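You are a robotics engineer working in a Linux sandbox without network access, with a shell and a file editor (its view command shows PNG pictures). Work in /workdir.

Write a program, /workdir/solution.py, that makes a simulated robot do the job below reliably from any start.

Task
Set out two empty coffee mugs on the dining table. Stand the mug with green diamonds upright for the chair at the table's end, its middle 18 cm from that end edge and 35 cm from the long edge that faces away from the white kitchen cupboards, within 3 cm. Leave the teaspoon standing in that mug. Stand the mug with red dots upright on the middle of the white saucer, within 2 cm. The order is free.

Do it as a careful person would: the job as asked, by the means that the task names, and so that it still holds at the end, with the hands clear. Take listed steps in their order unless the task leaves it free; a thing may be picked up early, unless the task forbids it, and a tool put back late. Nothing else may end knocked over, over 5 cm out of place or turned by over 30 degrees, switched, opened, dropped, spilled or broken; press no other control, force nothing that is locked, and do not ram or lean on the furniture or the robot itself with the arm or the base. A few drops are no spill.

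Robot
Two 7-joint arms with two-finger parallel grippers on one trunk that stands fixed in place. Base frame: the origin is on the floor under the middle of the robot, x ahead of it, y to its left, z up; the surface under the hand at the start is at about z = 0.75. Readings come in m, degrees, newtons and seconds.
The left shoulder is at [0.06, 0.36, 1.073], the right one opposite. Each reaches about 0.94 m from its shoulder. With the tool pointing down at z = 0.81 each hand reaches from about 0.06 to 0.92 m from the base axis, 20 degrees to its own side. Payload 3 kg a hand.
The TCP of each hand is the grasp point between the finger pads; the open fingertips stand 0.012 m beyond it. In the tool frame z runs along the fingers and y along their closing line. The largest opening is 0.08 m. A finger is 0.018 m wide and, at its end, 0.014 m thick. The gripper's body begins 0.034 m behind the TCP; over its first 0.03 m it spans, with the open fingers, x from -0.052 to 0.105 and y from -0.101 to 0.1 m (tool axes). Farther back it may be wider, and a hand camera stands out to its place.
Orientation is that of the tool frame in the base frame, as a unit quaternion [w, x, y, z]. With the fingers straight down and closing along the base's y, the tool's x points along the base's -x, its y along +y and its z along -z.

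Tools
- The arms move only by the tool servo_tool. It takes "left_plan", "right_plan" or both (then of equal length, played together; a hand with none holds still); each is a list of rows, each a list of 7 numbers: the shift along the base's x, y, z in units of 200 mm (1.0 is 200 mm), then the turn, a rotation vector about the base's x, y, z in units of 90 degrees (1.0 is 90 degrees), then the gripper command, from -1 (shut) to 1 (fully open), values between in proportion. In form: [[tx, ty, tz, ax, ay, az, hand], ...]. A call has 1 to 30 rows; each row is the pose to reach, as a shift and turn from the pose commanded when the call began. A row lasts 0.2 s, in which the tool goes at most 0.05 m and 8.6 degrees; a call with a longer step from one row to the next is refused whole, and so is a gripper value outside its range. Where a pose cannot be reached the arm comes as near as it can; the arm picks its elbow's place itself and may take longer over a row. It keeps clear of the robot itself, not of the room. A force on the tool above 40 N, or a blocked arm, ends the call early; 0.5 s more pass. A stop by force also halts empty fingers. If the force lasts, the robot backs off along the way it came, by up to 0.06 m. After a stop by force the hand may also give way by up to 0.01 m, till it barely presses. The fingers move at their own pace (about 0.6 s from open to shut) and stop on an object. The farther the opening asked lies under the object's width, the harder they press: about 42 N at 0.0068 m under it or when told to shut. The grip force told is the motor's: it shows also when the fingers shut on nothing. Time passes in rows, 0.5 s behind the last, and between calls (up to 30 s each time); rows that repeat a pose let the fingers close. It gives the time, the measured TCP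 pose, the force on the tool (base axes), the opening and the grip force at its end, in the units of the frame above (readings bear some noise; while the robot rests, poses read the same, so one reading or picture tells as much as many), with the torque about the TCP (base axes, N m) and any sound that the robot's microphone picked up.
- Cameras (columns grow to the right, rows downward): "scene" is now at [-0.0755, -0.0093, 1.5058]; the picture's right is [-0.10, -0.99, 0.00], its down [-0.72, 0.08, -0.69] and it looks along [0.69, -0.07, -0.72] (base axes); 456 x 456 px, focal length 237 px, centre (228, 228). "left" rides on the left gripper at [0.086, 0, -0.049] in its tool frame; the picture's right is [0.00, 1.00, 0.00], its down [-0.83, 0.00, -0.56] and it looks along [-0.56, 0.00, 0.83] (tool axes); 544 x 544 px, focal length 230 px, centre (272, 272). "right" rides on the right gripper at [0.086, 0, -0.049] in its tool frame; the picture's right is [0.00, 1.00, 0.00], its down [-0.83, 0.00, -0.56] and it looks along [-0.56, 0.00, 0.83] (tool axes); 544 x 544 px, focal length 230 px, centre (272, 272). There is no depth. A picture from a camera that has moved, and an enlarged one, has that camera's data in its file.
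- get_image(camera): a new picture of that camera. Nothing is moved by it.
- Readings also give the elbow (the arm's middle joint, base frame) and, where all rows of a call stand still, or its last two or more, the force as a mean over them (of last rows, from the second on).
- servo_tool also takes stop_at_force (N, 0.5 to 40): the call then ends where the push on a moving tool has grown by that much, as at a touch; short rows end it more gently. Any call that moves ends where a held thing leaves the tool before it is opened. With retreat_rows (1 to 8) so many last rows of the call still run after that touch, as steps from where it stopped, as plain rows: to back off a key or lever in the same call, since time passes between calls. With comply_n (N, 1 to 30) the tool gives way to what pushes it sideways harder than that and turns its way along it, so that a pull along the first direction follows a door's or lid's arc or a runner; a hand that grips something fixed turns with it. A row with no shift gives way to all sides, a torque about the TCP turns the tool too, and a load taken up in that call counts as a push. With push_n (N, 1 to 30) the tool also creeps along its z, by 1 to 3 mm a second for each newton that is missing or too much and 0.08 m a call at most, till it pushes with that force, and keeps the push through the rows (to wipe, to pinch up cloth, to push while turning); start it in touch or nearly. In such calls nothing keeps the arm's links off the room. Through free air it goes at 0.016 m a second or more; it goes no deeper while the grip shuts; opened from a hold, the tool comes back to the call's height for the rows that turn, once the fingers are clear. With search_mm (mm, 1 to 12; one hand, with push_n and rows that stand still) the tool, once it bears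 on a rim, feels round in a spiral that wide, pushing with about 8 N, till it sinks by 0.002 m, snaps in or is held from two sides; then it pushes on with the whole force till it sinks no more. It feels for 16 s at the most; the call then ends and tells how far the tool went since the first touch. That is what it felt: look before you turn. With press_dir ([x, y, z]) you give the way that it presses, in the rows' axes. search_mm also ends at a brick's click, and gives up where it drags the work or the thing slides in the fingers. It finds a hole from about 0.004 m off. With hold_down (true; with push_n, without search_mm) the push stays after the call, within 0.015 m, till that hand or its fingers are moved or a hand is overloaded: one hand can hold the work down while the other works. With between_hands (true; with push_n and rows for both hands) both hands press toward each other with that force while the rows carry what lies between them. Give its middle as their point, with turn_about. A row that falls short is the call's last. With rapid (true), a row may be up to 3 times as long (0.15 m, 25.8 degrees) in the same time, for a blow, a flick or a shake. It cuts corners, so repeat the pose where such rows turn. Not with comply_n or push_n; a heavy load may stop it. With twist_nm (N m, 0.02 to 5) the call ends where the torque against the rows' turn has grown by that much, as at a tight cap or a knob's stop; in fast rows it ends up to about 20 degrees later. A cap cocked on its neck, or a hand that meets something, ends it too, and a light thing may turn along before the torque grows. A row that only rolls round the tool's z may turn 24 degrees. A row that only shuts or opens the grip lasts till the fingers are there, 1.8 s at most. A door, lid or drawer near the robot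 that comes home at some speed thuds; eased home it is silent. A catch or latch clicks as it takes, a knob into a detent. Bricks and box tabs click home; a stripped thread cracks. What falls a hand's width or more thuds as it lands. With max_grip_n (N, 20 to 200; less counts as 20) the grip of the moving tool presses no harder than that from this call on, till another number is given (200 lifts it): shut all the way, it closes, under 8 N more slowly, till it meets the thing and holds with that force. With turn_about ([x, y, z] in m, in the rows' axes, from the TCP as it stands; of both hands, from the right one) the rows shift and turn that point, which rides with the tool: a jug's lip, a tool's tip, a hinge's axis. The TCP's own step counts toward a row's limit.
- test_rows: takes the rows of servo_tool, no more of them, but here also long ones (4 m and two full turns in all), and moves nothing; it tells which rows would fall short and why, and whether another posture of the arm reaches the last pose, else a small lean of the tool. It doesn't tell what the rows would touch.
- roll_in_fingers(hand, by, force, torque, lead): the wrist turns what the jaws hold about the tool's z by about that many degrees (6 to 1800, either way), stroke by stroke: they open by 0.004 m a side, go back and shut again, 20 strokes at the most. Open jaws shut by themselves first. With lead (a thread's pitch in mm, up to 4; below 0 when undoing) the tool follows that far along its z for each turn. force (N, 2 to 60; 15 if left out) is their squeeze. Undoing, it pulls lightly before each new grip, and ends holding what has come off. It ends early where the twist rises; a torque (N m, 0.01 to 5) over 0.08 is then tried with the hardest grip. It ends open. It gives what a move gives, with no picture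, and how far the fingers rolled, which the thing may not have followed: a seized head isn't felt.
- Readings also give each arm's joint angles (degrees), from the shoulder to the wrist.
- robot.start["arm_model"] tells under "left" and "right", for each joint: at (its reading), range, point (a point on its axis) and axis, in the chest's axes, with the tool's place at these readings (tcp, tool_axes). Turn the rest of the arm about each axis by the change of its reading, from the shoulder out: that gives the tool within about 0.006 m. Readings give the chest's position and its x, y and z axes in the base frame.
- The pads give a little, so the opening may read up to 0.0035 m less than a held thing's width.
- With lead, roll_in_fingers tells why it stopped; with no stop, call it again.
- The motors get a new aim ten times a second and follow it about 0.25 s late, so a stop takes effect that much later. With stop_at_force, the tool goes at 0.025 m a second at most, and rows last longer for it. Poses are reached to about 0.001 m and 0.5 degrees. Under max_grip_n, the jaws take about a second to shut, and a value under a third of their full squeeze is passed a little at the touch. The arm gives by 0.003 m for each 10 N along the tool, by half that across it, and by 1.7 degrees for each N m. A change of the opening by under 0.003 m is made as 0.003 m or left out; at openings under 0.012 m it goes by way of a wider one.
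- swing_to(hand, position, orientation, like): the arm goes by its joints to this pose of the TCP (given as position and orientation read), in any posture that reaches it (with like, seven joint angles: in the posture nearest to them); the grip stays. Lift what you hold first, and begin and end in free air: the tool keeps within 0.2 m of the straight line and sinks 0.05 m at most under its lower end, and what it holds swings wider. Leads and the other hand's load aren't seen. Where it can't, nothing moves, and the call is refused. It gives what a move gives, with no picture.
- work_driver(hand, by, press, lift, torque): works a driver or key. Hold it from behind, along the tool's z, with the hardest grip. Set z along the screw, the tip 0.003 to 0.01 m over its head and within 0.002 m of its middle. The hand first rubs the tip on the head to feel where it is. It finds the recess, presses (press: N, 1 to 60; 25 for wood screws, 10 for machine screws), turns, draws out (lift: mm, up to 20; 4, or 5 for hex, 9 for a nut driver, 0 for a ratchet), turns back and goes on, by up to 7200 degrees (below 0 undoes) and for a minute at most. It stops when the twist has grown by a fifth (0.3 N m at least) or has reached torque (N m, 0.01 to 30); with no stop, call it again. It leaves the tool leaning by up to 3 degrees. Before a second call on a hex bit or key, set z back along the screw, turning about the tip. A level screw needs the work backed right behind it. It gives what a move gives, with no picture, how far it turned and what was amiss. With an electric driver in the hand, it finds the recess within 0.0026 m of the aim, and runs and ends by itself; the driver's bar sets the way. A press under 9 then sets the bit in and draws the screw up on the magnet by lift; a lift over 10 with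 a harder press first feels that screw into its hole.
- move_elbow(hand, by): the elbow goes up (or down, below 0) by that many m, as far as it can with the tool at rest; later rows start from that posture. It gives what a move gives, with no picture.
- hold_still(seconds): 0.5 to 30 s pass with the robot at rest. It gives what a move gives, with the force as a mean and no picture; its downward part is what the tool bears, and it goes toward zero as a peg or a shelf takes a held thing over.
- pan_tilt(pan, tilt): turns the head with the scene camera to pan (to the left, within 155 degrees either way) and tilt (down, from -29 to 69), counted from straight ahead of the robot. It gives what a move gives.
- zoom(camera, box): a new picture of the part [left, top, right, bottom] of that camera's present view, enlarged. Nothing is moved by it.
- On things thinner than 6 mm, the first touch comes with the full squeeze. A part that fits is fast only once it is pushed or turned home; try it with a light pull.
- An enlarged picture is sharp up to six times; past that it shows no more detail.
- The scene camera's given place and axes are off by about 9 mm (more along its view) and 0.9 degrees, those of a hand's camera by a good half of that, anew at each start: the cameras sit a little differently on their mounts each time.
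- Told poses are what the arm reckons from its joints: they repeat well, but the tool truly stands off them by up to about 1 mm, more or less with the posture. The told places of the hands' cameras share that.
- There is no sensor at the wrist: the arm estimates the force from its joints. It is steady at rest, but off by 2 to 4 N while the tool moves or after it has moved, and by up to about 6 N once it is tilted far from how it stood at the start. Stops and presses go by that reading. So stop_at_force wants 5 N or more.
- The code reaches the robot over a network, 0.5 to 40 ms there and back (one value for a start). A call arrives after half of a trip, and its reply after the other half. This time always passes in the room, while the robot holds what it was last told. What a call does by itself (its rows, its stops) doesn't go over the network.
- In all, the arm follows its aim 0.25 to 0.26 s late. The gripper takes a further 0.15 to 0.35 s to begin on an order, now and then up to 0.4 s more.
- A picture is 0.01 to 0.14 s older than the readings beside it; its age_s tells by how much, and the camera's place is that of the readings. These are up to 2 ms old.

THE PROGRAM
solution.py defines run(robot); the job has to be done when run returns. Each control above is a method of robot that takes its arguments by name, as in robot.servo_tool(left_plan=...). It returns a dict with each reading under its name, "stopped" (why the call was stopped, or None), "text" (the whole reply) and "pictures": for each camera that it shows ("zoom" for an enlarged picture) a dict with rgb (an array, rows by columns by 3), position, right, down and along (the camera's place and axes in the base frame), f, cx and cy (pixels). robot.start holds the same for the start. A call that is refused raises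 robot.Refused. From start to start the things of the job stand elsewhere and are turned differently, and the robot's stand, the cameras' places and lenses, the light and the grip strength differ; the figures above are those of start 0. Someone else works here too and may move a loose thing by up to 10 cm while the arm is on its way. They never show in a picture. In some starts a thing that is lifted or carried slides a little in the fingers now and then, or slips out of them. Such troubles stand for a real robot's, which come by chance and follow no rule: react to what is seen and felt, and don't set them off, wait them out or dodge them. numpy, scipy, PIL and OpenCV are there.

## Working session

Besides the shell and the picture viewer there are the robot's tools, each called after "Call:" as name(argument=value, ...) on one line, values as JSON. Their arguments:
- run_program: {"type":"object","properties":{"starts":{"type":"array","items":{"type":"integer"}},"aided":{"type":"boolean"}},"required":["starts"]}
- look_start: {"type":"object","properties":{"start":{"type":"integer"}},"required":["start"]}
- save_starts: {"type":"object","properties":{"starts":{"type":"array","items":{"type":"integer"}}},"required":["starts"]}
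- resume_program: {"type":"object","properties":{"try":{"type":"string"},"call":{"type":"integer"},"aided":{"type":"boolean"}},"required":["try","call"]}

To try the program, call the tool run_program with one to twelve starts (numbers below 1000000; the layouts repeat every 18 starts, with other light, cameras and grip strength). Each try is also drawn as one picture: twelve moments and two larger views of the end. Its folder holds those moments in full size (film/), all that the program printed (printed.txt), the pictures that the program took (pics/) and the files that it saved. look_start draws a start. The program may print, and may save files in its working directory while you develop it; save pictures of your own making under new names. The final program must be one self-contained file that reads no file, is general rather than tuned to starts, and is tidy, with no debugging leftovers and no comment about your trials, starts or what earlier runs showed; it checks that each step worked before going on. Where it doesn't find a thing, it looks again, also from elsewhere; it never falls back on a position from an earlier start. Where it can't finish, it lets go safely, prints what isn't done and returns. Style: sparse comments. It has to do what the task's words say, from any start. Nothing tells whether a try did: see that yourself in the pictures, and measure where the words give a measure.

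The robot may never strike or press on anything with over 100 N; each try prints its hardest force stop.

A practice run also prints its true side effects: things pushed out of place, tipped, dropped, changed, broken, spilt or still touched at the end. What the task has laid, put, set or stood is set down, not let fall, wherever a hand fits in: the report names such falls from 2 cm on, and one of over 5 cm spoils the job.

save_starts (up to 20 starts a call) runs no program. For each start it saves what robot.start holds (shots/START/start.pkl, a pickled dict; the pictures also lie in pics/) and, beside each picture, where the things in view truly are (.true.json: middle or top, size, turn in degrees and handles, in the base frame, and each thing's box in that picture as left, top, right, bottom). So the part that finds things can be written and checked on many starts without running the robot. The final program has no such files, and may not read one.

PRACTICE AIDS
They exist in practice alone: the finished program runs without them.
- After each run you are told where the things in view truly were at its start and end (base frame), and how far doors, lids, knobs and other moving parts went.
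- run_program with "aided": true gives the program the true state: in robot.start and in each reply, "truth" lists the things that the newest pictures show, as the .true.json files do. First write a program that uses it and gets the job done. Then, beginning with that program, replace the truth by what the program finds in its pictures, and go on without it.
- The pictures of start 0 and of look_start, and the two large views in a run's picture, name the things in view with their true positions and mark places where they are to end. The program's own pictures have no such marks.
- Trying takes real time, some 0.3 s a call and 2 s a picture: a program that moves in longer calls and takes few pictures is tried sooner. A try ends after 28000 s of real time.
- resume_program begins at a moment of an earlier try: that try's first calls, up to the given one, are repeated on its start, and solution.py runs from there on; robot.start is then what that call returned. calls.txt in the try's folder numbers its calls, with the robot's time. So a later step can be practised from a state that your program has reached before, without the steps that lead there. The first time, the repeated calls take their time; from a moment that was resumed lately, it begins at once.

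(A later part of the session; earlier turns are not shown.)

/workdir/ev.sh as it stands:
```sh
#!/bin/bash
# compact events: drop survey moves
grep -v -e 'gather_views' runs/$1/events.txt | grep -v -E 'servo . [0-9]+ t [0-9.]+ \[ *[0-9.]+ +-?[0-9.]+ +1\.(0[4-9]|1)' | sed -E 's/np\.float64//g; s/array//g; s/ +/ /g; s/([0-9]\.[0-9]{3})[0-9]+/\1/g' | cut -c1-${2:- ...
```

```bash
cd /workdir && ./ev.sh 018_start36 200 | grep -v -e plan_ -e elbow -e find_ | cut -c1-200 | head -150
```

```text
SURVEY 6 ['dotted', 'diamond', 'spoon'] lying 0.68 standing None err [ 91. 155.] [-183. -22.]
STEP move_dotted
 servo l 10 t 28.7 [ 0.667 0.155 0.921 -7.796 0.122 0.107] w 0.036 F [1.1, -0.3, 0.3] j [ 18 26 0 106 0 48 11] 
look 6 left pick
fit_mug (([0.671, 0.191]), 0.852) 0.0s
 servo l 7 t 31.6 [ 0.665 0.155 0.861 -8.376 0.123 0.106] w 0.036 F [0.8, 0.5, 1.1] j [ 20 31 -1 107 1 42 10] 
look 7 left pick
fit_mug (([0.671, 0.191]), 0.627) 0.0s
 servo l 5 t 33.9 [ 0.667 0.154 0.821 -7.796 0.122 0.107] w 0.036 F [-0.4, -0.8, 0.8] j [ 20 36 -1 106 1 38 10] 
 servo l 1 t 35.2 [ 0.666 0.154 0.821 -7.796 -0.221 0.13 ] w 0.003 F [1.7, 1.2, 1.9] j [ 20 36 -1 106 1 38 10] 
 servo l 3 t 36.4 [ 0.666 0.155 0.833 -7.682 -0.145 -0.45 ] w 0.003 F [0.2, 0.0, -3.0] j [ 19 34 -1 107 1 39 10] 
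 servo l 2 t 37.3 [ 0.665 0.154 0.856 -8.261 0.237 0.098] w 0.003 F [0.4, -0.5, -2.2] j [ 20 32 -1 107 1 41 10] 
 servo l 5 t 38.9 [ 0.622 0.077 0.859 -8.147 0.237 0.098] w 0.003 F [1.0, 2.1, -1.5] j [ 26 30 0 110 0 41 19] 
 servo l 5 t 40.4 [ 0.574 0. 0.863 -8.138 -0.22 0.13 ] w 0.003 F [0.2, 1.3, -2.1] j [ 33 29 2 110 -2 40 28] 
look 8 left move_mug
fit_saucer (([0.577, 0.039]), 0.990) 0.0s
 servo l 2 t 41.5 [ 0.571 -0.002 0.849 -7.567 -0.236 -0.099] w 0.003 F [1.2, 0.3, -1.5] j [ 34 31 2 110 -2 39 29] 
 servo l 17 t 45.7 [ 0.571 -0.003 0.829 -7.796 0.031 0.457] w 0.003 F [0.3, 0.1, -1.0] j [ 34 33 2 110 -2 37 29] stopped in row 17 (left hand): the force on the tool changed by as much as was asked; t
 servo l 1 t 46.9 [ 0.571 -0.003 0.829 -8.261 -0.123 -0.106] w 0.035 F [1.5, -0.2, 0.2] j [ 34 33 2 110 -2 37 28] 
 servo l 7 t 48.8 [ 0.572 -0.002 1. -8.261 -0.123 -0.106] w 0.035 F [0.8, 0.7, 0.6] j [ 33 17 3 106 -1 56 28] 
SURVEY 6 ['diamond', 'spoon'] lying 0.69 standing None err [ 2. -5.] [-183. -22.]
STEP move_diamond
 servo l 16 t 104.2 [ 0.554 -0.158 0.921 20.036 0.02 -0.113] w 0.036 F [-0.5, -1.3, 2.0] j [40 39 9 85 -6 57 70] 
look 15 left pick
fit_mug (([ 0.569, -0.191]), 0.866) 0.0s
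 servo l 7 t 107.1 [ 0.556 -0.157 0.861 20.036 0. 0. ] w 0.036 F [0.7, 0.3, 3.3] j [40 44 8 85 -7 51 70] 
look 16 left pick
fit_mug (([ 0.569, -0.191]), 0.816) 0.0s
 servo l 5 t 109.4 [ 0.557 -0.157 0.821 20.036 0. 0. ] w 0.036 F [-0.3, 0.2, 2.2] j [40 48 7 84 -7 48 70] 
 servo l 1 t 110.5 [ 0.557 -0.157 0.821 20.036 0.153 -0.206] w 0.004 F [1.2, 0.3, 2.1] j [40 48 8 85 -7 48 70] 
 servo l 3 t 111.7 [ 0.556 -0.157 0.835 20.036 -0.04 0.226] w 0.004 F [0.0, 0.3, -1.8] j [40 46 8 85 -7 49 70] 
 servo l 1 t 112.6 [ 0.556 -0.157 0.855 20.036 -0.04 0.226] w 0.003 F [1.5, -1.1, -3.0] j [40 45 8 85 -7 51 70] 
 servo l 3 t 113.8 [ 0.518 -0.122 0.855 20.149 0.133 -0.093] w 0.003 F [1.2, -1.4, -2.9] j [ 39 36 8 100 -7 44 70] 
 servo l 3 t 115.0 [ 0.482 -0.086 0.856 20.149 0.06 -0.338] w 0.003 F [-0.4, -0.4, -2.6] j [ 38 28 8 113 -6 38 71] 
 servo l 2 t 116.1 [ 0.483 -0.085 0.842 19.584 -0.245 0.074] w 0.003 F [0.5, 0.0, -0.7] j [ 39 30 8 113 -7 37 71] 
 servo l 18 t 120.0 [ 0.483 -0.086 0.822 20.036 -0.113 -0.02 ] w 0.003 F [1.1, -0.2, -0.9] j [ 39 33 8 113 -7 35 71] stopped in row 17 (left hand): the force on the tool changed by as much as was aske
 servo l 1 t 121.2 [ 0.483 -0.086 0.822 20.036 -0.113 -0.02 ] w 0.035 F [1.0, -0.3, 1.5] j [ 39 33 8 113 -7 35 71] 
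 servo l 8 t 123.3 [ 0.482 -0.086 1. 20.036 -0.113 -0.02 ] w 0.035 F [2.6, -0.8, -0.3] j [ 37 15 10 109 -3 56 69] 
SURVEY 6 ['diamond', 'spoon'] lying 0.68 standing None err [ 2. -5.] [-252. 53.]
STEP lay_spoon_aside
 servo r 17 t 180.3 [ 0.759 -0.076 0.865 -91.388 29.915 -0.455] w 0.054 F [-0.8, 0.9, -0.5] j [21 48 -4 81 43 50 82] 
look 23 right pick
fit_spoon (Spoon(xy=([ 0.754, -0.029]), yaw=(283.5)), 0.656) 0.0s
 servo r 8 t 183.9 [ 0.764 -0.075 0.795 -91.848 29.999 0.008] w 0.054 F [-0.8, 0.7, 1.1] j [20 56 -3 77 45 46 79] 
look 24 right pick
fit_spoon (Spoon(xy=([ 0.754, -0.03 ]), yaw=(283.5)), 0.628) 0.0s
 servo r 6 t 186.6 [ 0.765 -0.076 0.776 -91.336 29.998 -0.022] w 0.054 F [-1.7, 0.8, 1.6] j [19 58 -2 75 45 45 78] 
 servo r 8 t 188.8 [ 0.765 -0.076 0.766 -91.336 29.998 -0.022] w 0.054 F [-2.1, 0.2, 1.4] j [19 60 -2 74 45 45 78] 
 servo r 1 t 190.4 [ 0.765 -0.076 0.767 -91.378 30. 0.134] w 0.028 F [-2.7, 0.5, 4.1] j [19 60 -2 74 45 45 77] 
 servo r 3 t 191.6 [ 0.765 -0.075 0.779 -91.336 29.998 -0.022] w 0.028 F [-1.4, 0.0, -1.3] j [19 58 -2 75 44 45 78] 
 servo r 2 t 192.5 [ 0.766 -0.075 0.808 -91.848 29.999 0.008] w 0.028 F [-1.1, -0.1, -0.6] j [20 55 -3 77 44 46 80] 
 servo r 9 t 195.0 [ 0.636 -0.182 0.808 -95.428 30.213 -0.121] w 0.028 F [-1.0, 0.9, -0.3] j [ 14 32 -1 116 58 35 60] 
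 servo r 9 t 197.3 [ 0.511 -0.286 0.807 -100.228 29.766 -0.033] w 0.028 F [-0.4, 1.1, -0.1] j [ 7 18 -1 142 70 31 42] 
 servo r 4 t 198.7 [ 0.512 -0.286 0.777 -100.279 29.986 0.439] w 0.028 F [-2.0, 0.9, -0.3] j [ 6 23 0 139 75 30 36] 
 servo r 8 t 201.1 [ 0.511 -0.286 0.766 -99.9 30.198 -0.066] w 0.028 F [-1.8, 0.7, 0.3] j [ 5 25 1 138 76 30 34] stopped in row 8 (right hand): the force on the tool changed by as much as was asked; t
 servo r 1 t 202.3 [ 0.511 -0.286 0.766 -99.9 30.198 -0.066] w 0.054 F [-1.9, 0.7, 0.1] j [ 5 25 1 138 76 30 34] 
 servo r 10 t 207.3 [ 0.512 -0.286 1. -99.9 30.198 -0.066] w 0.054 F [-1.8, 0.3, -2.3] j [ 5 -11 -4 145 41 48 73] 
SURVEY 6 ['diamond', 'spoon'] lying 0.7 standing None err [ 1. -6.] [-252. 53.]
STEP move_diamond
 servo r 11 t 237.8 [ 0.492 -0.082 0.92 7.796 -0.13 0.221] w 0.036 F [-0.1, 0.6, -0.1] j [ 23 7 9 134 -2 38 26] 
look 31 right pick
fit_mug (([ 0.497, -0.117]), 0.831) 0.0s
 servo r 7 t 240.7 [ 0.491 -0.081 0.862 7.796 -0.13 0.221] w 0.036 F [-0.7, 0.8, 1.4] j [ 28 15 5 135 -2 30 27] 
look 32 right pick
fit_mug (([ 0.497, -0.116]), 0.730) 0.0s
 servo r 5 t 243.0 [ 0.491 -0.08 0.821 8.261 -0.098 -0.237] w 0.036 F [-0.6, -0.4, 0.8] j [ 28 21 4 134 -4 25 28] 
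 servo r 1 t 244.4 [ 0.491 -0.08 0.821 8.261 -0.073 -0.58 ] w 0.005 F [-0.3, -0.3, 0.9] j [ 29 21 4 134 -4 25 28] 
 servo r 3 t 245.5 [ 0.491 -0.081 0.834 7.91 -0.024 0.343] w 0.005 F [-0.9, -1.5, -5.2] j [ 28 18 5 135 -3 27 27] 
 servo r 2 t 246.5 [ 0.491 -0.08 0.856 7.91 0. 0. ] w 0.005 F [0.5, -0.5, -4.5] j [ 28 16 5 135 -3 30 27] 
 servo r 7 t 248.4 [ 0.618 -0.109 0.855 7.91 -0.008 0.114] w 0.005 F [-1.6, -0.8, -2.6] j [ 21 28 3 114 -2 38 18] 
 servo r 7 t 250.4 [ 0.744 -0.134 0.854 7.91 0.114 0.008] w 0.005 F [-0.8, -0.4, -3.9] j [17 45 2 84 -2 51 11] 
 servo r 2 t 251.4 [ 0.744 -0.135 0.843 8.376 0.131 -0.22 ] w 0.005 F [-0.7, -0.4, -1.9] j [17 46 2 84 -2 50 11] 
 servo r 18 t 255.5 [ 0.744 -0.134 0.821 7.797 0.252 -0.327] w 0.005 F [0.1, -1.1, -1.3] j [17 48 2 83 -2 49 12] stopped in row 18 (right hand): the force on the tool changed by as much as was asked; 
 servo r 1 t 256.8 [ 0.744 -0.134 0.821 7.795 0.213 0.244] w 0.035 F [0.2, -0.6, 0.4] j [17 48 2 83 -2 49 11] 
 servo r 8 t 261.8 [ 0.744 -0.135 1. 7.795 0.213 0.244] w 0.035 F [-1.3, -0.5, -1.0] j [16 35 2 79 -1 66 11] 
SURVEY 6 ['spoon'] lying 0.74 standing None err [ 2. -6.] [-2. 1.]
STEP lay_spoon_aside
 servo l 19 t 305.2 [ 0.511 -0.284 0.864 -71.333 -11.943 0.094] w 0.054 F [2.2, -0.8, -0.8] j [ 43 53 17 74 -13 44 -11] 
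look 39 left pick
fit_spoon (Spoon(xy=([ 0.51, -0.24]), yaw=(274.5)), 0.529) 0.0s
 servo l 8 t 308.6 [ 0.513 -0.287 0.793 -70.913 -11.879 0.144] w 0.054 F [0.5, -0.3, 3.4] j [ 44 61 15 70 -14 40 -11] 
look 40 left pick
fit_spoon (Spoon(xy=([ 0.507, -0.227]), yaw=(274.5)), 0.371) 0.0s
SETBACK the thing has moved
 servo l 9 t 311.1 [ 0.514 -0.286 1. -70.913 -11.879 0.144] w 0.054 F [1.2, -1.0, 1.9] j [ 42 44 18 69 -11 58 -12] 
SURVEY 6 ['spoon'] lying 0.74 standing None err [ 1. -6.] [-2. 1.]
STEP stand_spoon
 servo r 17 t 344.2 [ 0.507 -0.21 0.865 93.623 29.697 -0.381] w 0.028 F [-0.8, -1.0, 0.0] j [ 27 14 -1 134 -36 50 -39] 
look 47 right pick
fit_spoon (Spoon(xy=([ 0.509, -0.239]), yaw=(273.75)), 0.565) 0.0s
 servo r 8 t 347.7 [ 0.507 -0.213 0.795 93.655 29.681 0.13 ] w 0.028 F [-0.6, -0.4, 0.6] j [ 30 24 -5 132 -39 43 -35] 
look 48 right pick
fit_spoon (Spoon(xy=([ 0.509, -0.238]), yaw=(273.0)), 0.496) 0.0s
 servo r 6 t 350.4 [ 0.507 -0.212 0.776 93.219 30.327 0.201] w 0.028 F [-0.5, -0.6, 0.2] j [ 30 27 -5 131 -40 42 -33] 
 servo r 8 t 352.6 [ 0.507 -0.211 0.766 93.034 30.186 -0.357] w 0.028 F [0.2, -0.2, -0.8] j [ 30 29 -6 130 -41 41 -32] 
 servo r 1 t 353.7 [ 0.507 -0.211 0.766 93.19 30.185 -0.315] w 0.006 F [0.4, -0.2, -0.9] j [ 30 29 -6 130 -41 41 -32] 
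 servo r 3 t 354.9 [ 0.508 -0.212 0.78 92.808 29.916 0.163] w 0.006 F [-0.2, 0.4, -2.6] j [ 30 27 -5 131 -39 42 -34] 
 servo r 5 t 356.4 [ 0.508 -0.211 0.821 93.078 4.539 0.122] w 0.006 F [-1.7, 0.8, -2.0] j [ 11 16 6 141 -15 24 -62] 
 servo r 5 t 358.7 [ 0.506 -0.212 0.855 92.689 -20.533 -0.158] w 0.006 F [-1.4, 0.6, -2.0] j [ -16 12 31 144 34 25 -109] 
 servo r 5 t 360.2 [ 0.507 -0.211 0.874 93. -46.062 0.222] w 0.006 F [-1.8, 0.5, -2.5] j [ -30 14 36 140 61 44 -138] 
 servo r 5 t 361.9 [ 0.507 -0.212 0.96 92.979 -45.95 -0.031] w 0.006 F [-1.4, 0.5, -1.7] j [ -31 0 36 141 60 56 -131] 
 servo r 13 t 363.3 [ 0.581 -0.19 0.961 95.279 -45.898 -0.211] w 0.0 F [-1.7, 0.6, -1.1] j [ -28 13 36 127 50 53 -124] stopped in row 5 (right hand): the held thing left the tool; the commanded pose i
 servo r 1 t 364.4 [ 0.581 -0.19 0.96 95.279 -45.898 -0.211] w 0.025 F [-1.5, 0.8, -0.9] j [ -28 13 36 127 51 53 -124] 
SETBACK stopped in row 5 (right hand): the held thing left the tool; the commanded pose is now the measured one
 servo r 2 t 369.7 [ 0.58 -0.19 1. 95.172 -45.79 -0.249] w 0.025 F [-1.1, 0.4, -2.2] j [ -28 8 36 126 51 58 -121] 
SURVEY 6 ['spoon'] lying 0.68 standing None err [ 1. -5.] [-3. 1.]
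STEP lay_spoon_aside
 servo l 16 t 403.5 [ 0.545 -0.146 0.863 -87.245 0.087 -0.241] w 0.052 F [-0.1, -1.3, 1.3] j [ 35 42 14 90 -12 50 -34] 
look 55 left pick
fit_spoon (Spoon(xy=([ 0.544, -0.1 ]), yaw=(273.75)), 0.582) 0.0s
 servo l 8 t 406.9 [ 0.547 -0.147 0.792 -86.189 -0.335 0.313] w 0.052 F [1.5, 1.7, 2.2] j [ 37 49 11 88 -12 43 -33] 
look 56 left pick
fit_spoon (Spoon(xy=([ 0.544, -0.099]), yaw=(273.0)), 0.458) 0.0s
 servo l 6 t 409.7 [ 0.546 -0.147 0.775 -87.245 0.087 -0.241] w 0.052 F [1.1, 0.9, 1.5] j [ 37 51 11 87 -12 43 -34] 
 servo l 8 t 411.8 [ 0.546 -0.146 0.763 -86.759 0.241 0.088] w 0.052 F [1.9, -1.5, 0.8] j [ 37 52 10 87 -13 42 -33] 
 servo l 1 t 413.2 [ 0.546 -0.146 0.763 -86.759 0.241 0.088] w 0.026 F [1.8, -1.6, 1.1] j [ 37 52 10 87 -13 42 -33] 
 servo l 3 t 414.3 [ 0.546 -0.146 0.776 -86.759 0.079 0.083] w 0.026 F [1.2, -0.1, -1.5] j [ 37 51 11 88 -13 43 -34] 
 servo l 1 t 415.1 [ 0.546 -0.146 0.78 -87.245 0.079 0.083] w 0.026 F [1.3, 0.1, 0.2] j [ 37 50 11 88 -13 43 -34] 
 servo l 3 t 416.2 [ 0.545 -0.194 0.78 -73.488 -0.069 -0.092] w 0.026 F [0.9, -0.1, 0.4] j [ 42 56 9 76 -10 48 -20] 
 servo l 3 t 417.6 [ 0.543 -0.241 0.78 -60.257 0. 0. ] w 0.002 F [1.5, 0.5, 2.1] j [47 64 6 60 -7 56 -6] stopped in row 3 (left hand): the held thing left the tool; the commanded pose is now the 
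 servo l 8 t 419.7 [ 0.546 -0.147 0.778 -87. 0.079 0.083] w 0.002 F [0.1, -0.7, 2.6] j [ 37 51 11 88 -13 43 -34] 
 servo l 14 t 421.1 [ 0.546 -0.147 0.777 -86.921 0.079 0.083] w 0.002 F [1.1, -1.7, 2.5] j [ 37 51 11 88 -13 43 -34] stopped in row 4 (left hand): the force on the tool changed by as much as was asked
 servo l 1 t 422.6 [ 0.546 -0.147 0.777 -87. 0.162 0.004] w 0.052 F [1.2, -1.8, 1.2] j [ 37 51 11 88 -13 43 -34] 
SETBACK stopped in row 3 (left hand): the held thing left the tool; the commanded pose is now the measured one
 servo l 9 t 424.9 [ 0.546 -0.146 1. -86.921 0.162 0.004] w 0.052 F [0.7, -0.8, 0.8] j [ 34 32 15 85 -9 64 -36] 
SURVEY 6 ['spoon'] lying 0.68 standing None err [ 2. -5.] [-2. 1.]
STEP lay_spoon_aside
 servo l 16 t 458.0 [ 0.545 -0.145 0.863 -66.744 0.128 -0.222] w 0.054 F [-0.4, 2.0, 0.7] j [ 40 41 8 90 -7 50 -17] 
look 63 left pick
fit_spoon (Spoon(xy=([ 0.539, -0.097]), yaw=(278.25)), 0.584) 0.0s
 servo l 8 t 461.5 [ 0.545 -0.144 0.792 -66.745 0.126 0.191] w 0.054 F [3.3, 0.5, 3.4] j [ 40 48 7 89 -8 43 -16] 
look 64 left pick
fit_spoon (Spoon(xy=([ 0.539, -0.097]), yaw=(278.25)), 0.492) 0.0s
 servo l 6 t 464.3 [ 0.546 -0.144 0.774 -66.744 -0.35 0.093] w 0.054 F [-0.5, 1.8, 1.4] j [ 40 50 7 89 -8 41 -16] 
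 servo l 8 t 466.4 [ 0.545 -0.144 0.763 -66.84 0.096 -0.063] w 0.054 F [0.2, 0.0, 1.9] j [ 40 52 7 88 -8 41 -16] 
 servo l 1 t 468.2 [ 0.546 -0.144 0.768 -66.84 -0.096 0.063] w 0.006 F [0.5, 0.6, 1.9] j [ 40 51 7 88 -8 41 -16] stopped in row 1 (left hand): the force on the tool passed its limit at 40 N (the readi
 servo l 2 t 469.2 [ 0.545 -0.144 0.777 -66.84 -0.159 -0.033] w 0.006 F [1.2, 1.6, -0.7] j [ 40 50 7 88 -8 42 -16] 
 servo l 1 t 469.9 [ 0.545 -0.143 0.78 -66.84 -0.159 -0.033] w 0.006 F [0.8, 2.0, 0.6] j [ 40 50 7 89 -8 42 -16] 
 servo l 3 t 471.1 [ 0.545 -0.193 0.78 -63.087 0.511 -0.044] w 0.006 F [0.1, 0.6, 2.0] j [ 44 56 7 76 -7 49 -11] 
 servo l 3 t 472.2 [ 0.543 -0.241 0.78 -60.257 -0.355 0.073] w 0.006 F [0.7, 0.0, 0.5] j [47 64 6 61 -7 55 -6] 
 servo l 1 t 473.0 [ 0.544 -0.242 0.773 -59.746 0.114 0.199] w 0.006 F [0.7, 0.2, 2.8] j [48 65 6 60 -7 56 -6] 
 servo l 8 t 475.1 [ 0.544 -0.241 0.768 -60.101 -0.099 0.057] w 0.006 F [-1.1, 0.2, 7.5] j [48 66 6 59 -7 55 -6] 
 servo l 1 t 477.3 [ 0.544 -0.241 0.768 -60.101 0.099 -0.057] w 0.054 F [0.7, -1.2, 1.7] j [48 66 6 59 -7 55 -6] 
 servo l 10 t 479.8 [ 0.544 -0.24 0.996 -60.101 0.099 -0.057] w 0.054 F [1.1, -1.0, 1.6] j [47 48 8 57 -6 75 -7] 
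SURVEY 6 ['spoon'] lying 0.71 standing None err [ 2. -5.] [-2. 1.]
STEP stand_spoon
 servo r 20 t 513.9 [ 0.501 -0.18 0.865 116.964 30.121 -0.115] w 0.028 F [-0.6, -0.2, -1.1] j [ 25 12 4 138 -49 42 -47] 
look 71 right pick
fit_spoon (Spoon(xy=([ 0.515, -0.204]), yaw=(296.25)), 0.550) 0.0s
 servo r 8 t 517.4 [ 0.503 -0.179 0.795 116.499 30.147 0.024] w 0.028 F [-1.9, -0.2, 0.1] j [ 30 23 -2 135 -55 37 -39] 
```

```bash
cd /workdir && for s in 63 81 72; do echo == $s; cat runs/018_start$s/printed.txt | head; ./ev.sh 018_start$s 150 | grep -v -e servo -e look -e fit_ -e elbow -e find_sau -e find_tab | head -50; done
```

```text
== 63
dotte 0l; diamo 1r; diamo 0r; lay_s 17r; diamo 0r; stand 3r; Done.
find_spoon Spoon(xy=([0.818, 0.006]), yaw=(75.75)) 2.5s
SURVEY 6 ['dotted', 'diamond', 'spoon'] lying 0.69 standing None err [132. 221.] [-121. 91.]
plan_mug 0.1 left [ 0.748 0.272 0.82 -8. 0. 0. ] [ 0.616 0.051 0.828 -8. 0. 0. ] lift 0.035 via [0.682 0.161] 0.9s
STEP move_dotted
find_spoon Spoon(xy=([0.819, 0.006]), yaw=(75.75)) 2.4s
SURVEY 6 ['diamond', 'spoon'] lying 0.69 standing None err [2. 1.] [-120. 91.]
plan_mug 3.6 right [ 0.681 -0.116 0.82 0. 0. 0. ] [ 0.801 -0.206 0.82 0. 0. 0. ] lift 0.035 via [ 0.584 -0.294] 4.0s
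plan_spoon_into inf 0.0s
plan_spoon_aside inf 0.4s
plan_mug 3.6 right [ 0.681 -0.116 0.82 0. 0. 0. ] [ 0.801 -0.206 0.82 0. 0. 0. ] lift 0.035 via [ 0.584 -0.294] 4.0s
plan_spoon_aside inf 0.4s
plan_mug 0.6 right [ 0.681 -0.116 0.82 0. 0. 0. ] [ 0.575 -0.216 0.82 0. 0. 0. ] lift 0.035 via [ 0.593 -0.13 ] 1.9s
plan_spoon_aside 46.3 right [ 0.809 -0.033 0.764 75.75 -22. 0. ] [ 0.68 -0.04 0.764 180. -22. 0. ] Hold(along=-0.04, pitch=-22, flip=True, skew=0) lif
plan_mug 1.2 right [ 0.693 -0.045 0.82 -20. 0. 0. ] [ 0.667 -0.206 0.82 -20. 0. 0. ] lift 0.035 via [ 0.631 -0.118] 2.8s
plan_spoon_aside 22.9 right [ 0.809 -0.033 0.765 -104.25 30. 0. ] [ 0.567 -0.161 0.765 80. 30. 0. ] Hold(along=-0.04, pitch=30, flip=False, skew=0) li
plan_mug 0.1 right [ 0.681 -0.116 0.82 0. 0. 0. ] [ 0.555 -0.116 0.82 0. 0. 0. ] lift 0.035 via [ 0.618 -0.116] 1.0s
plan_spoon_aside 59.5 right [ 0.809 -0.033 0.764 75.75 -22. 0. ] [ 0.647 -0.201 0.764 -100. -22. 0. ] Hold(along=-0.04, pitch=-22, flip=True, skew=0) 
STEP move_diamond
find_spoon Spoon(xy=([0.819, 0.006]), yaw=(75.75)) 2.8s
SURVEY 6 ['diamond', 'spoon'] lying 0.68 standing None err [2. 1.] [-143. -68.]
plan_mug 0.0 right [ 0.656 -0.202 0.82 4. 0. 0. ] [ 0.798 -0.134 0.82 4. 0. 0. ] lift 0.035 via [ 0.727 -0.168] 1.2s
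plan_spoon_into inf 0.0s
plan_spoon_aside inf 0.4s
plan_mug 0.0 right [ 0.656 -0.202 0.82 4. 0. 0. ] [ 0.798 -0.134 0.82 4. 0. 0. ] lift 0.035 via [ 0.727 -0.168] 1.4s
plan_spoon_aside 19.4 right [ 0.809 -0.033 0.765 -104.25 30. 0. ] [ 0.54 -0.085 0.765 120. 30. 0. ] Hold(along=-0.04, pitch=30, flip=False, skew=0) li
plan_mug 0.0 right [ 0.656 -0.202 0.82 4. 0. 0. ] [ 0.632 -0.204 0.82 4. 0. 0. ] lift 0.035 via [ 0.644 -0.203] 1.7s
plan_spoon_aside 17.4 right [ 0.809 -0.033 0.765 -104.25 30. 0. ] [ 0.54 -0.085 0.765 120. 30. 0. ] Hold(along=-0.04, pitch=30, flip=False, skew=0) li
plan_mug 0.0 right [ 0.656 -0.202 0.82 4. 0. 0. ] [ 0.552 -0.144 0.82 4. 0. 0. ] lift 0.035 via [ 0.604 -0.173] 1.4s
plan_spoon_aside 39.8 right [ 0.809 -0.033 0.764 75.75 -22. 0. ] [ 0.68 -0.04 0.764 180. -22. 0. ] Hold(along=-0.04, pitch=-22, flip=True, skew=0) lif
plan_mug 0.0 right [ 0.656 -0.202 0.82 4. 0. 0. ] [ 0.732 -0.204 0.82 4. 0. 0. ] lift 0.035 via [ 0.694 -0.203] 1.7s
plan_spoon_aside 14.9 right [ 0.809 -0.033 0.765 -104.25 30. 0. ] [ 0.567 -0.201 0.765 80. 30. 0. ] Hold(along=-0.04, pitch=30, flip=False, skew=0) li
STEP move_diamond
find_spoon Spoon(xy=([0.818, 0.006]), yaw=(75.75)) 2.6s
SURVEY 6 ['diamond', 'spoon'] lying 0.66 standing None err [ 2. -0.] [-66. -67.]
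plan_mug 0.1 right [ 0.73 -0.201 0.82 8. 0. 0. ] [ 0.796 -0.135 0.82 8. 0. 0. ] lift 0.035 via [ 0.763 -0.168] 1.3s
plan_spoon_into inf 0.0s
plan_spoon_aside inf 0.4s
plan_mug 0.1 right [ 0.73 -0.201 0.82 8. 0. 0. ] [ 0.796 -0.135 0.82 8. 0. 0. ] lift 0.035 via [ 0.763 -0.168] 1.4s
plan_spoon_aside 16.9 right [ 0.808 -0.033 0.765 -104.25 30. 0. ] [ 0.567 -0.201 0.765 80. 30. 0. ] Hold(along=-0.04, pitch=30, flip=False, skew=0) li
plan_mug 0.1 right [ 0.73 -0.201 0.82 8. 0. 0. ] [ 0.63 -0.205 0.82 8. 0. 0. ] lift 0.035 via [ 0.68 -0.203] 1.7s
plan_spoon_aside 18.0 right [ 0.808 -0.033 0.765 -104.25 30. 0. ] [ 0.54 -0.085 0.765 120. 30. 0. ] Hold(along=-0.04, pitch=30, flip=False, skew=0) li
plan_mug 0.1 right [ 0.73 -0.201 0.82 8. 0. 0. ] [ 0.55 -0.145 0.82 8. 0. 0. ] lift 0.035 via [ 0.64 -0.173] 1.4s
plan_spoon_aside 41.1 right [ 0.808 -0.033 0.764 75.75 -22. 0. ] [ 0.68 -0.04 0.764 180. -22. 0. ] Hold(along=-0.04, pitch=-22, flip=True, skew=0) lif
plan_mug 0.1 right [ 0.73 -0.201 0.82 8. 0. 0. ] [ 0.73 -0.205 0.82 8. 0. 0. ] lift 0.035 via [ 0.73 -0.203] 2.0s
plan_spoon_aside 15.4 right [ 0.808 -0.033 0.765 -104.25 30. 0. ] [ 0.567 -0.201 0.765 80. 30. 0. ] Hold(along=-0.04, pitch=30, flip=False, skew=0) li
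STEP lay_spoon_aside
find_spoon Spoon(xy=([ 0.562, -0.239]), yaw=(261.0)) 2.8s
SURVEY 6 ['diamond', 'spoon'] lying 0.74 standing None err [2. 0.] [-67. -67.]
plan_mug 0.0 right [ 0.732 -0.201 0.82 4. 0. 0. ] [ 0.798 -0.134 0.82 4. 0. 0. ] lift 0.035 via [ 0.765 -0.168] 1.0s
plan_spoon_into 3.3 right [ 0.566 -0.213 0.765 81. 30. 0. ] [ 0.811 -0.143 0.856 80. -46. 0. ] Hold(along=-0.027, pitch=30, flip=False, skew=0.0) 0.6s
== 81
dotte 0l; diamo 0r; diamo 0r; lay_s 14r; diamo 0r; stand 2r; Done.
find_spoon Spoon(xy=([0.818, 0.007]), yaw=(75.75)) 2.4s
SURVEY 6 ['dotted', 'diamond', 'spoon'] lying 0.7 standing None err [133. 218.] [-122. 91.]
plan_mug 0.1 left [ 0.749 0.272 0.82 -8. 0. 0. ] [ 0.616 0.054 0.828 -8. 0. 0. ] lift 0.035 via [0.682 0.163] 0.8s
STEP move_dotted
find_spoon Spoon(xy=([0.818, 0.006]), yaw=(75.75)) 2.4s
SURVEY 6 ['diamond', 'spoon'] lying 0.69 standing None err [ 2. -2.] [-122. 91.]
plan_mug 0.0 right [ 0.679 -0.114 0.82 0. 0. 0. ] [ 0.801 -0.205 0.82 0. 0. 0. ] lift 0.035 via [ 0.74 -0.16] 0.7s
plan_spoon_into inf 0.1s
plan_spoon_aside inf 0.4s
plan_mug 0.0 right [ 0.679 -0.114 0.82 0. 0. 0. ] [ 0.801 -0.205 0.82 0. 0. 0. ] lift 0.035 via [ 0.74 -0.16] 0.8s
plan_spoon_aside inf 0.4s
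plan_mug 0.0 right [ 0.679 -0.114 0.82 0. 0. 0. ] [ 0.575 -0.216 0.82 0. 0. 0. ] lift 0.035 via [ 0.627 -0.165] 0.8s
plan_spoon_aside 35.7 right [ 0.808 -0.033 0.764 75.75 -22. 0. ] [ 0.68 -0.04 0.764 180. -22. 0. ] Hold(along=-0.04, pitch=-22, flip=True, skew=0) lif
plan_mug 0.1 right [ 0.691 -0.043 0.82 -20. 0. 0. ] [ 0.667 -0.206 0.82 -20. 0. 0. ] lift 0.035 via [ 0.679 -0.124] 0.7s
plan_spoon_aside 19.6 right [ 0.808 -0.033 0.765 -104.25 30. 0. ] [ 0.54 -0.085 0.765 120. 30. 0. ] Hold(along=-0.04, pitch=30, flip=False, skew=0) li
plan_mug 0.0 right [ 0.679 -0.114 0.82 0. 0. 0. ] [ 0.555 -0.116 0.82 0. 0. 0. ] lift 0.035 via [ 0.617 -0.115] 0.8s
plan_spoon_aside 20.9 right [ 0.808 -0.033 0.764 75.75 -12. 0. ] [ 0.54 -0.205 0.764 -60. -12. 0. ] Hold(along=-0.04, pitch=-12, flip=True, skew=0) li
STEP move_diamond
find_spoon Spoon(xy=([0.818, 0.006]), yaw=(75.75)) 2.4s
SURVEY 6 ['diamond', 'spoon'] lying 0.71 standing None err [5. 0.] [-143. -69.]
plan_mug 0.1 right [ 0.653 -0.202 0.82 8. 0. 0. ] [ 0.795 -0.134 0.82 8. 0. 0. ] lift 0.035 via [ 0.724 -0.168] 0.7s
plan_spoon_into inf 0.1s
plan_spoon_aside inf 0.4s
plan_mug 0.1 right [ 0.653 -0.202 0.82 8. 0. 0. ] [ 0.795 -0.134 0.82 8. 0. 0. ] lift 0.035 via [ 0.724 -0.168] 0.8s
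plan_spoon_aside 19.7 right [ 0.808 -0.033 0.765 -104.25 30. 0. ] [ 0.54 -0.085 0.765 120. 30. 0. ] Hold(along=-0.04, pitch=30, flip=False, skew=0) li
plan_mug 0.1 right [ 0.653 -0.202 0.82 8. 0. 0. ] [ 0.63 -0.205 0.82 8. 0. 0. ] lift 0.035 via [ 0.641 -0.203] 0.8s
plan_spoon_aside 17.7 right [ 0.808 -0.033 0.765 -104.25 30. 0. ] [ 0.54 -0.085 0.765 120. 30. 0. ] Hold(along=-0.04, pitch=30, flip=False, skew=0) li
plan_mug 0.1 right [ 0.653 -0.202 0.82 8. 0. 0. ] [ 0.55 -0.145 0.82 8. 0. 0. ] lift 0.035 via [ 0.601 -0.173] 1.0s
plan_spoon_aside 36.5 right [ 0.808 -0.033 0.764 75.75 -22. 0. ] [ 0.68 -0.04 0.764 180. -22. 0. ] Hold(along=-0.04, pitch=-22, flip=True, skew=0) lif
plan_mug 0.1 right [ 0.653 -0.202 0.82 8. 0. 0. ] [ 0.73 -0.205 0.82 8. 0. 0. ] lift 0.035 via [ 0.691 -0.203] 0.9s
plan_spoon_aside 15.7 right [ 0.808 -0.033 0.765 -104.25 30. 0. ] [ 0.567 -0.201 0.765 80. 30. 0. ] Hold(along=-0.04, pitch=30, flip=False, skew=0) li
STEP move_diamond
find_spoon Spoon(xy=([0.817, 0.006]), yaw=(75.75)) 2.7s
SURVEY 6 ['diamond', 'spoon'] lying 0.68 standing None err [5. 0.] [-69. -68.]
plan_mug 0.0 right [ 0.734 -0.201 0.82 -4. 0. 0. ] [ 0.803 -0.132 0.82 -4. 0. 0. ] lift 0.035 via [ 0.769 -0.166] 0.8s
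plan_spoon_into inf 0.1s
plan_spoon_aside inf 0.4s
plan_mug 0.0 right [ 0.734 -0.201 0.82 -4. 0. 0. ] [ 0.803 -0.132 0.82 -4. 0. 0. ] lift 0.035 via [ 0.769 -0.166] 0.8s
plan_spoon_aside 14.2 right [ 0.807 -0.033 0.764 75.75 -22. 0. ] [ 0.58 -0.125 0.764 -60. -22. 0. ] Hold(along=-0.04, pitch=-22, flip=True, skew=0) li
plan_mug 0.0 right [ 0.734 -0.201 0.82 -4. 0. 0. ] [ 0.638 -0.203 0.82 -4. 0. 0. ] lift 0.035 via [ 0.686 -0.202] 0.9s
plan_spoon_aside 15.8 right [ 0.807 -0.033 0.764 75.75 -22. 0. ] [ 0.66 -0.125 0.764 -60. -22. 0. ] Hold(along=-0.04, pitch=-22, flip=True, skew=0) li
plan_mug 0.0 right [ 0.734 -0.201 0.82 -4. 0. 0. ] [ 0.558 -0.143 0.82 -4. 0. 0. ] lift 0.035 via [ 0.646 -0.172] 1.0s
plan_spoon_aside 36.3 right [ 0.807 -0.033 0.764 75.75 -22. 0. ] [ 0.68 -0.04 0.764 180. -22. 0. ] Hold(along=-0.04, pitch=-22, flip=True, skew=0) lif
plan_mug 0.0 right [ 0.734 -0.201 0.82 -4. 0. 0. ] [ 0.738 -0.203 0.82 -4. 0. 0. ] lift 0.035 via [ 0.736 -0.202] 0.8s
plan_spoon_aside 13.8 right [ 0.807 -0.033 0.764 75.75 -22. 0. ] [ 0.58 -0.125 0.764 -60. -22. 0. ] Hold(along=-0.04, pitch=-22, flip=True, skew=0) li
STEP lay_spoon_aside
find_spoon Spoon(xy=([ 0.601, -0.16 ]), yaw=(302.25)) 2.7s
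SURVEY 6 ['diamond', 'spoon'] lying 0.73 standing None err [4. 0.] [-69. -68.]
plan_mug 0.0 right [ 0.734 -0.201 0.82 -4. 0. 0. ] [ 0.803 -0.132 0.82 -4. 0. 0. ] lift 0.035 via [ 0.769 -0.166] 0.9s
plan_spoon_into 1.6 right [ 0.586 -0.137 0.765 122.25 30. 0. ] [ 0.801 -0.142 0.856 100. -46. 0. ] Hold(along=-0.027, pitch=30, flip=False, skew=0.0) 
== 72
dotte 0l; diamo 9l; Looking again: the left hand fell short of its goal
diamo 0l; lay_s 10r; diamo 0r; stand 3r; Done.
find_spoon Spoon(xy=([ 0.752, -0.031]), yaw=(284.25)) 2.4s
SURVEY 6 ['dotted', 'diamond', 'spoon'] lying 0.69 standing None err [ 92. 155.] [-181. -19.]
plan_mug 0.1 left [ 0.665 0.154 0.82 -8. 0. 0. ] [ 0.573 -0.001 0.828 -8. 0. 0. ] lift 0.035 via [0.619 0.076] 0.9s
STEP move_dotted
find_spoon Spoon(xy=([ 0.752, -0.029]), yaw=(283.5)) 2.2s
SURVEY 6 ['diamond', 'spoon'] lying 0.68 standing None err [ 4. -4.] [-180. -19.]
plan_mug 0.4 right [ 0.565 -0.228 0.82 -4. 0. 0. ] [ 0.745 -0.209 0.82 -4. 0. 0. ] lift 0.035 via [ 0.655 -0.218] 1.4s
plan_spoon_into inf 0.0s
plan_spoon_aside 62.4 right [ 0.749 -0.018 0.764 63.5 -22. 0. ] [ 0.514 -0.23 0.764 120. -22. 0. ] Hold(along=-0.012, pitch=-22, flip=False, skew=-40)
plan_mug 0.4 right [ 0.565 -0.228 0.82 -4. 0. 0. ] [ 0.745 -0.209 0.82 -4. 0. 0. ] lift 0.035 via [ 0.655 -0.218] 1.4s
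plan_spoon_aside 38.0 right [ 0.763 -0.075 0.765 163.5 30. 0. ] [ 0.543 0.159 0.765 120. 30. 0. ] Hold(along=0.047, pitch=30, flip=False, skew=60) lif
plan_mug 0.2 right [ 0.565 -0.228 0.82 -4. 0. 0. ] [ 0.552 -0.296 0.82 -4. 0. 0. ] lift 0.035 via [ 0.559 -0.262] 1.5s
plan_spoon_aside 38.0 right [ 0.763 -0.075 0.765 163.5 30. 0. ] [ 0.543 0.159 0.765 120. 30. 0. ] Hold(along=0.047, pitch=30, flip=False, skew=60) lif
plan_mug 21.8 right [ 0.565 -0.228 0.82 -4. 0. 0. ] [ 0.492 0.164 0.82 -4. 0. 0. ] lift 0.125 via [ 0.529 -0.032] 5.9s
plan_spoon_aside 12.6 right [ 0.763 -0.075 0.765 163.5 30. 0. ] [ 0.663 -0.241 0.765 120. 30. 0. ] Hold(along=0.047, pitch=30, flip=False, skew=60) li
plan_mug 8.7 left [ 0.542 -0.218 0.82 -44. 0. 0. ] [ 0.57 0.214 0.82 -44. 0. 0. ] lift 0.060 via [ 0.747 -0.144] 7.7s
plan_spoon_aside 12.6 right [ 0.763 -0.075 0.765 163.5 30. 0. ] [ 0.663 -0.241 0.765 120. 30. 0. ] Hold(along=0.047, pitch=30, flip=False, skew=60) li
STEP move_diamond
SETBACK the left hand fell short of its goal
find_spoon Spoon(xy=([ 0.753, -0.03 ]), yaw=(284.25)) 2.7s
SURVEY 6 ['diamond', 'spoon'] lying 0.68 standing None err [ 3. -3.] [-182. -19.]
plan_mug 0.0 right [ 0.563 -0.156 0.82 4. 0. 0. ] [ 0.745 -0.137 0.82 4. 0. 0. ] lift 0.035 via [ 0.654 -0.146] 1.5s
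plan_spoon_into inf 0.0s
plan_spoon_aside 31.0 right [ 0.75 -0.019 0.764 64.25 -22. 0. ] [ 0.554 -0.19 0.764 120. -22. 0. ] Hold(along=-0.012, pitch=-22, flip=False, skew=-40)
plan_mug 0.0 right [ 0.563 -0.156 0.82 4. 0. 0. ] [ 0.745 -0.137 0.82 4. 0. 0. ] lift 0.035 via [ 0.654 -0.146] 1.4s
plan_spoon_aside 34.8 right [ 0.764 -0.076 0.764 74.25 -12. 0. ] [ 0.543 -0.281 0.764 120. -12. 0. ] Hold(along=0.047, pitch=-12, flip=False, skew=-30
plan_mug 0.0 left [ 0.563 -0.156 0.82 4. 0. 0. ] [ 0.512 -0.184 0.82 4. 0. 0. ] lift 0.035 via [ 0.538 -0.17 ] 1.6s
plan_spoon_aside 39.2 right [ 0.764 -0.076 0.765 164.25 30. 0. ] [ 0.543 0.159 0.765 120. 30. 0. ] Hold(along=0.047, pitch=30, flip=False, skew=60) li
plan_mug 0.0 left [ 0.563 -0.156 0.82 4. 0. 0. ] [ 0.492 -0.084 0.82 4. 0. 0. ] lift 0.035 via [ 0.528 -0.12 ] 1.2s
plan_spoon_aside 13.7 right [ 0.764 -0.076 0.764 -90.75 15. 0. ] [ 0.552 -0.246 0.764 -100. 15. 0. ] Hold(along=0.047, pitch=15, flip=True, skew=-15) 
plan_mug 0.1 right [ 0.576 -0.157 0.82 -16. 0. 0. ] [ 0.625 -0.225 0.82 -16. 0. 0. ] lift 0.035 via [ 0.601 -0.191] 1.5s
plan_spoon_aside 21.6 right [ 0.764 -0.076 0.765 164.25 30. 0. ] [ 0.543 -0.201 0.765 120. 30. 0. ] Hold(along=0.047, pitch=30, flip=False, skew=60) l
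STEP move_diamond
find_spoon Spoon(xy=([ 0.752, -0.029]), yaw=(283.5)) 2.5s
SURVEY 6 ['diamond', 'spoon'] lying 0.68 standing None err [ 3. -4.] [-254. 55.]
plan_mug 0.0 right [ 0.491 -0.081 0.82 4. 0. 0. ] [ 0.745 -0.137 0.82 4. 0. 0. ] lift 0.035 via [ 0.618 -0.109] 1.2s
plan_spoon_into inf 0.0s
plan_spoon_aside 32.4 right [ 0.749 -0.018 0.764 63.5 -22. 0. ] [ 0.554 -0.19 0.764 120. -22. 0. ] Hold(along=-0.012, pitch=-22, flip=False, skew=-40)
plan_mug 0.0 right [ 0.491 -0.081 0.82 4. 0. 0. ] [ 0.745 -0.137 0.82 4. 0. 0. ] lift 0.035 via [ 0.618 -0.109] 1.2s
plan_spoon_aside 10.4 right [ 0.763 -0.075 0.764 -91.5 15. 0. ] [ 0.552 -0.246 0.764 -100. 15. 0. ] Hold(along=0.047, pitch=15, flip=True, skew=-15) l
plan_mug 0.0 left [ 0.491 -0.081 0.82 4. 0. 0. ] [ 0.492 -0.164 0.82 4. 0. 0. ] lift 0.035 via [ 0.492 -0.123] 0.9s
plan_spoon_aside 20.4 right [ 0.763 -0.075 0.764 -91.5 15. 0. ] [ 0.623 -0.241 0.764 -60. 15. 0. ] Hold(along=0.047, pitch=15, flip=True, skew=-15) li
plan_mug 0.0 right [ 0.491 -0.081 0.82 4. 0. 0. ] [ 0.572 -0.224 0.82 4. 0. 0. ] lift 0.035 via [ 0.532 -0.153] 1.1s
plan_spoon_aside 26.3 right [ 0.763 -0.075 0.765 163.5 30. 0. ] [ 0.543 -0.201 0.765 120. 30. 0. ] Hold(along=0.047, pitch=30, flip=False, skew=60) li
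plan_mug 2.6 right [ 0.491 -0.081 0.82 4. 0. 0. ] [ 0.512 0.235 0.82 -26. 0. 0. ] lift 0.035 via [0.451 0.08 ] 2.5s
plan_spoon_aside 5.9 right [ 0.763 -0.075 0.764 -91.5 15. 0. ] [ 0.543 -0.241 0.764 -60. 15. 0. ] Hold(along=0.047, pitch=15, flip=True, skew=-15) lif
STEP lay_spoon_aside
find_spoon Spoon(xy=([ 0.548, -0.196]), yaw=(276.0)) 2.8s
SURVEY 6 ['diamond', 'spoon'] lying 0.64 standing None err [ 4. -3.] [-254. 55.]
plan_mug 0.3 right [ 0.491 -0.082 0.82 4. 0. 0. ] [ 0.745 -0.137 0.82 4. 0. 0. ] lift 0.035 via [ 0.618 -0.109] 1.3s
```

```bash
cd /workdir && cat lv.py t_scenes.py t_opt.py t_gaps.py t_map.py t_slip.py
```

```text
import pickle,sys,glob,numpy as np
from data import tile
def L(run): return pickle.load(open(glob.glob(f'/workdir/runs/{run}/log.pkl')[0],'rb'))
def views(D,idx):
    import see
    return [see.View(D['views'][i]['pic'],D['views'][i]['pose'],D['views'][i]['opening'],D['mounts'][D['views'][i]['side']]) for i in idx]
def surveys(D):
    out=[];cur=[]
    for i,v in enumerate(D['views']):
        if v['tag']=='gather_views':
            cur.append(i)
            if len(cur)==6: out.append(cur);cur=[]
    return out
def main():
    D=L(sys.argv[1]); idx=eval('list(np.r_['+sys.argv[2]+'])')
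    tile([D['views'][i]['pic']['rgb'] for i in idx],int(sys.argv[3]) if len(sys.argv)>3 else 3,'/tmp/m.png')
def truth(D,idx):
    T={}
    for i in idx:
        for t in D['views'][i]['truth'] or []: T.setdefault(t['name'],t)
    return T
def allsurveys(pat='01*'):
    for f in sorted(glob.glob(f'/workdir/runs/{pat}/log.pkl')):
        r=f.split('/')[-2]; D=L(r)
        for k,idx in enumerate(surveys(D)):
            T=truth(D,idx)
            if T: yield r,k,D,idx,T
def axis(t): 
    a=np.radians(t['yaw']); return np.array(t['centre'][:2])-0.016*np.array([np.cos(a),np.sin(a)])
if __name__=='__main__': main()
import sys,time,os
from lv import *; from see import *
from multiprocessing import Pool
def one(f):
    r=f.split('/')[-2]; D=L(r); out={}
    for k,idx in enumerate(surveys(D)):
        T=truth(D,idx)
        if 'dotted mug' not in T or T['dotted mug']['centre'][2]<0.8: continue
        job=Job.__new__(Job); job.table=None
        try: sc=job.survey(views(D,idx))
        except Impasse as e: print(r,k,e); continue
        if sc.spoon: out[r,k]=sc
        if len(out)==2 or not sc.spoon: break
    return out
if __name__=='__main__':
    with Pool(2) as p: R=p.map(one,sorted(glob.glob(f'/workdir/runs/{sys.argv[1]}/log.pkl')),1)
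    pickle.dump({k:v for r in R for k,v in r.items()},open('/tmp/scenes.pkl','wb'))
from t_gaps import *
from multiprocessing import Pool
def sh(p): return '' if p.arm is None else f"{p.arm.side[0]} y{p.grasp[3]:.0f}>{p.release[3]:.0f} p{p.grasp[4]:.0f}"+(f" s{p.hold.along*1e3:.0f} k{p.hold.skew:.0f}" if p.hold else '')+(f" l{p.route[0][2]-p.grasp[2]:.3f}" if p.route else '')+f" to{p.release[:2]}"
def one(k):
    sc=S[k]; job=Job.__new__(Job); job.arms=arms_of(num(k)); job.undone=sc.undone(); t=time.time()
    O=[]
    for o in job.options(sc):
        O.append(o)
        if o[0]<4: break
    b=min(O,key=lambda o:o[0])
    return f"{num(k)%18:2} {num(k):2} {k[1]} {''.join(u[:2] for u in job.undone):6}"+' '.join(f'{o[0]:.0f}' for o in O)+f' -> {b[2].__name__[:7]} {sh(b[1])} {time.time()-t:.0f}s'
if __name__=='__main__':
    K=[k for k in sorted(S,key=lambda k:num(k)%18) if len(sys.argv)<2 or str(num(k)%18) in sys.argv[1:]]
    with Pool(2) as p:
        for r in p.imap(one,K): print(r,flush=True)
import sys,time,pickle; from data import *; from see import *
np.set_printoptions(precision=2,suppress=True,linewidth=200)
class R: pass
def arms_of(s):
    r=R(); r.start=start(s%18); return [Arm(r,'left'),Arm(r,'right')]
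S=pickle.load(open('/tmp/scenes.pkl','rb'))
def num(k): return int(k[0].split('start')[1])
if __name__=='__main__':
  seen=set()
  for k in sorted(S,key=lambda k:num(k)%18):
    if k[0] in seen: continue
    seen.add(k[0]); sc=S[k]; arms=arms_of(num(k)); room=sc.room('spoon','diamond'); o=''
    for rm in(sc.room('spoon'),room.plus(replace(sc.diamond,xy=sc.goal).points()),room):
        for alongs in((-.04,-.025,-.012,.005),(.047,)):
            holds=[(Hold(a,p,f),abs(p)/25) for a,p,f in product(alongs,(0,-12,-22,15,30),(False,True))]
            P=spoon_pinches(arms,rm,sc.spoon,holds)
            o+=f" {P[0].cost:4.1f}" if P else '  inf'
        o+=' |'
    print(f'{num(k)%18:2} {num(k):2}',o, P and (P[0].arm.side,P[0].hold.pitch,P[0].hold.flip))
from t_br import *
def px(p): return (int((0.35-p[1])*700),int((1.0-p[0])*700))
def draw(clouds,places=(),plan=None):
    im=np.zeros((460,520,3),np.uint8)
    P=np.vstack(clouds); P=P[np.argsort(P[:,2])]
    col=cv2.applyColorMap(np.clip((P[:,2]-.75)/0.2*255+30,0,255).astype(np.uint8)[:,None],cv2.COLORMAP_JET)[:,0]
    for p,c in zip(P,col): cv2.circle(im,px(p),2,c.tolist(),-1)
    for s,c in places:
        b=point(s.xy)+0.02*heading(s.yaw); cv2.line(im,px(s.xy),px(b),(255,255,255) if c<3 else (120,120,120),1); cv2.circle(im,px(s.xy),2,(255,255,255))
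    if plan and plan.arm:
        for pose in plan.route:
            for p in placed(plan.shape,pose): cv2.circle(im,px(p),0,(255,0,255))
    return im
if __name__=='__main__':
  o=[]
  for s in map(int,sys.argv[1:]):
    arms,T,C,sa,dia,dot,sp=setup(s); goal=T.spot(.35,.18)
    dot2=Mug(sa,dot.handle,SAUCER_FLOOR); fixed=[C,dot2.points(),saucer_points(sa)]; dia2=Mug(goal,dia.handle)
    pl=open_places(arms,Room(T,fixed),sp,dia2)
    d=plan_spoon_aside(arms,Room(T,fixed+[dia2.points()]),sp,pl)
    o.append(draw(fixed+[dia2.points(),sp.points()],pl,d))
  tile(o,3,'/tmp/m.png',True)
import glob,re,sys
for f in sorted(glob.glob(f'runs/{sys.argv[1]}/events.txt')):
    L=open(f).read().split('\n'); out=[]; i=0
    steps=[k for k,l in enumerate(L) if l.startswith('STEP')]
    for k in steps:
        e=next((j for j in range(k+1,len(L)) if L[j].startswith(('look','STEP')) and 'gather' in L[j]),len(L))
        seg=L[k:e]; name=seg[0].split()[1]
        P=[(list(map(float,re.search(r'\[([^]]*)\]',l).group(1).split())),float(re.search(r' w (\S+)',l).group(1)),l) for l in seg if 'servo' in l]
        H=[p for p in P if 0.0005<p[1]<0.013]
        lost=any('left the tool' in l or 'do not hold' in l for l in seg)
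        if not H: continue
        if name.startswith('move'):
            out.append(f"{name[5:8]} {1e3*(H[-1][0][2]-H[0][0][2])-(8 if 'dot' in name else 0):+.0f}"+('LOST' if lost else ''))
        else: out.append(f"{name[:3]} w{H[0][1]*1e3:.0f}"+('LOST' if lost else ''))
    print(f.split('/')[1],' | '.join(out))
```

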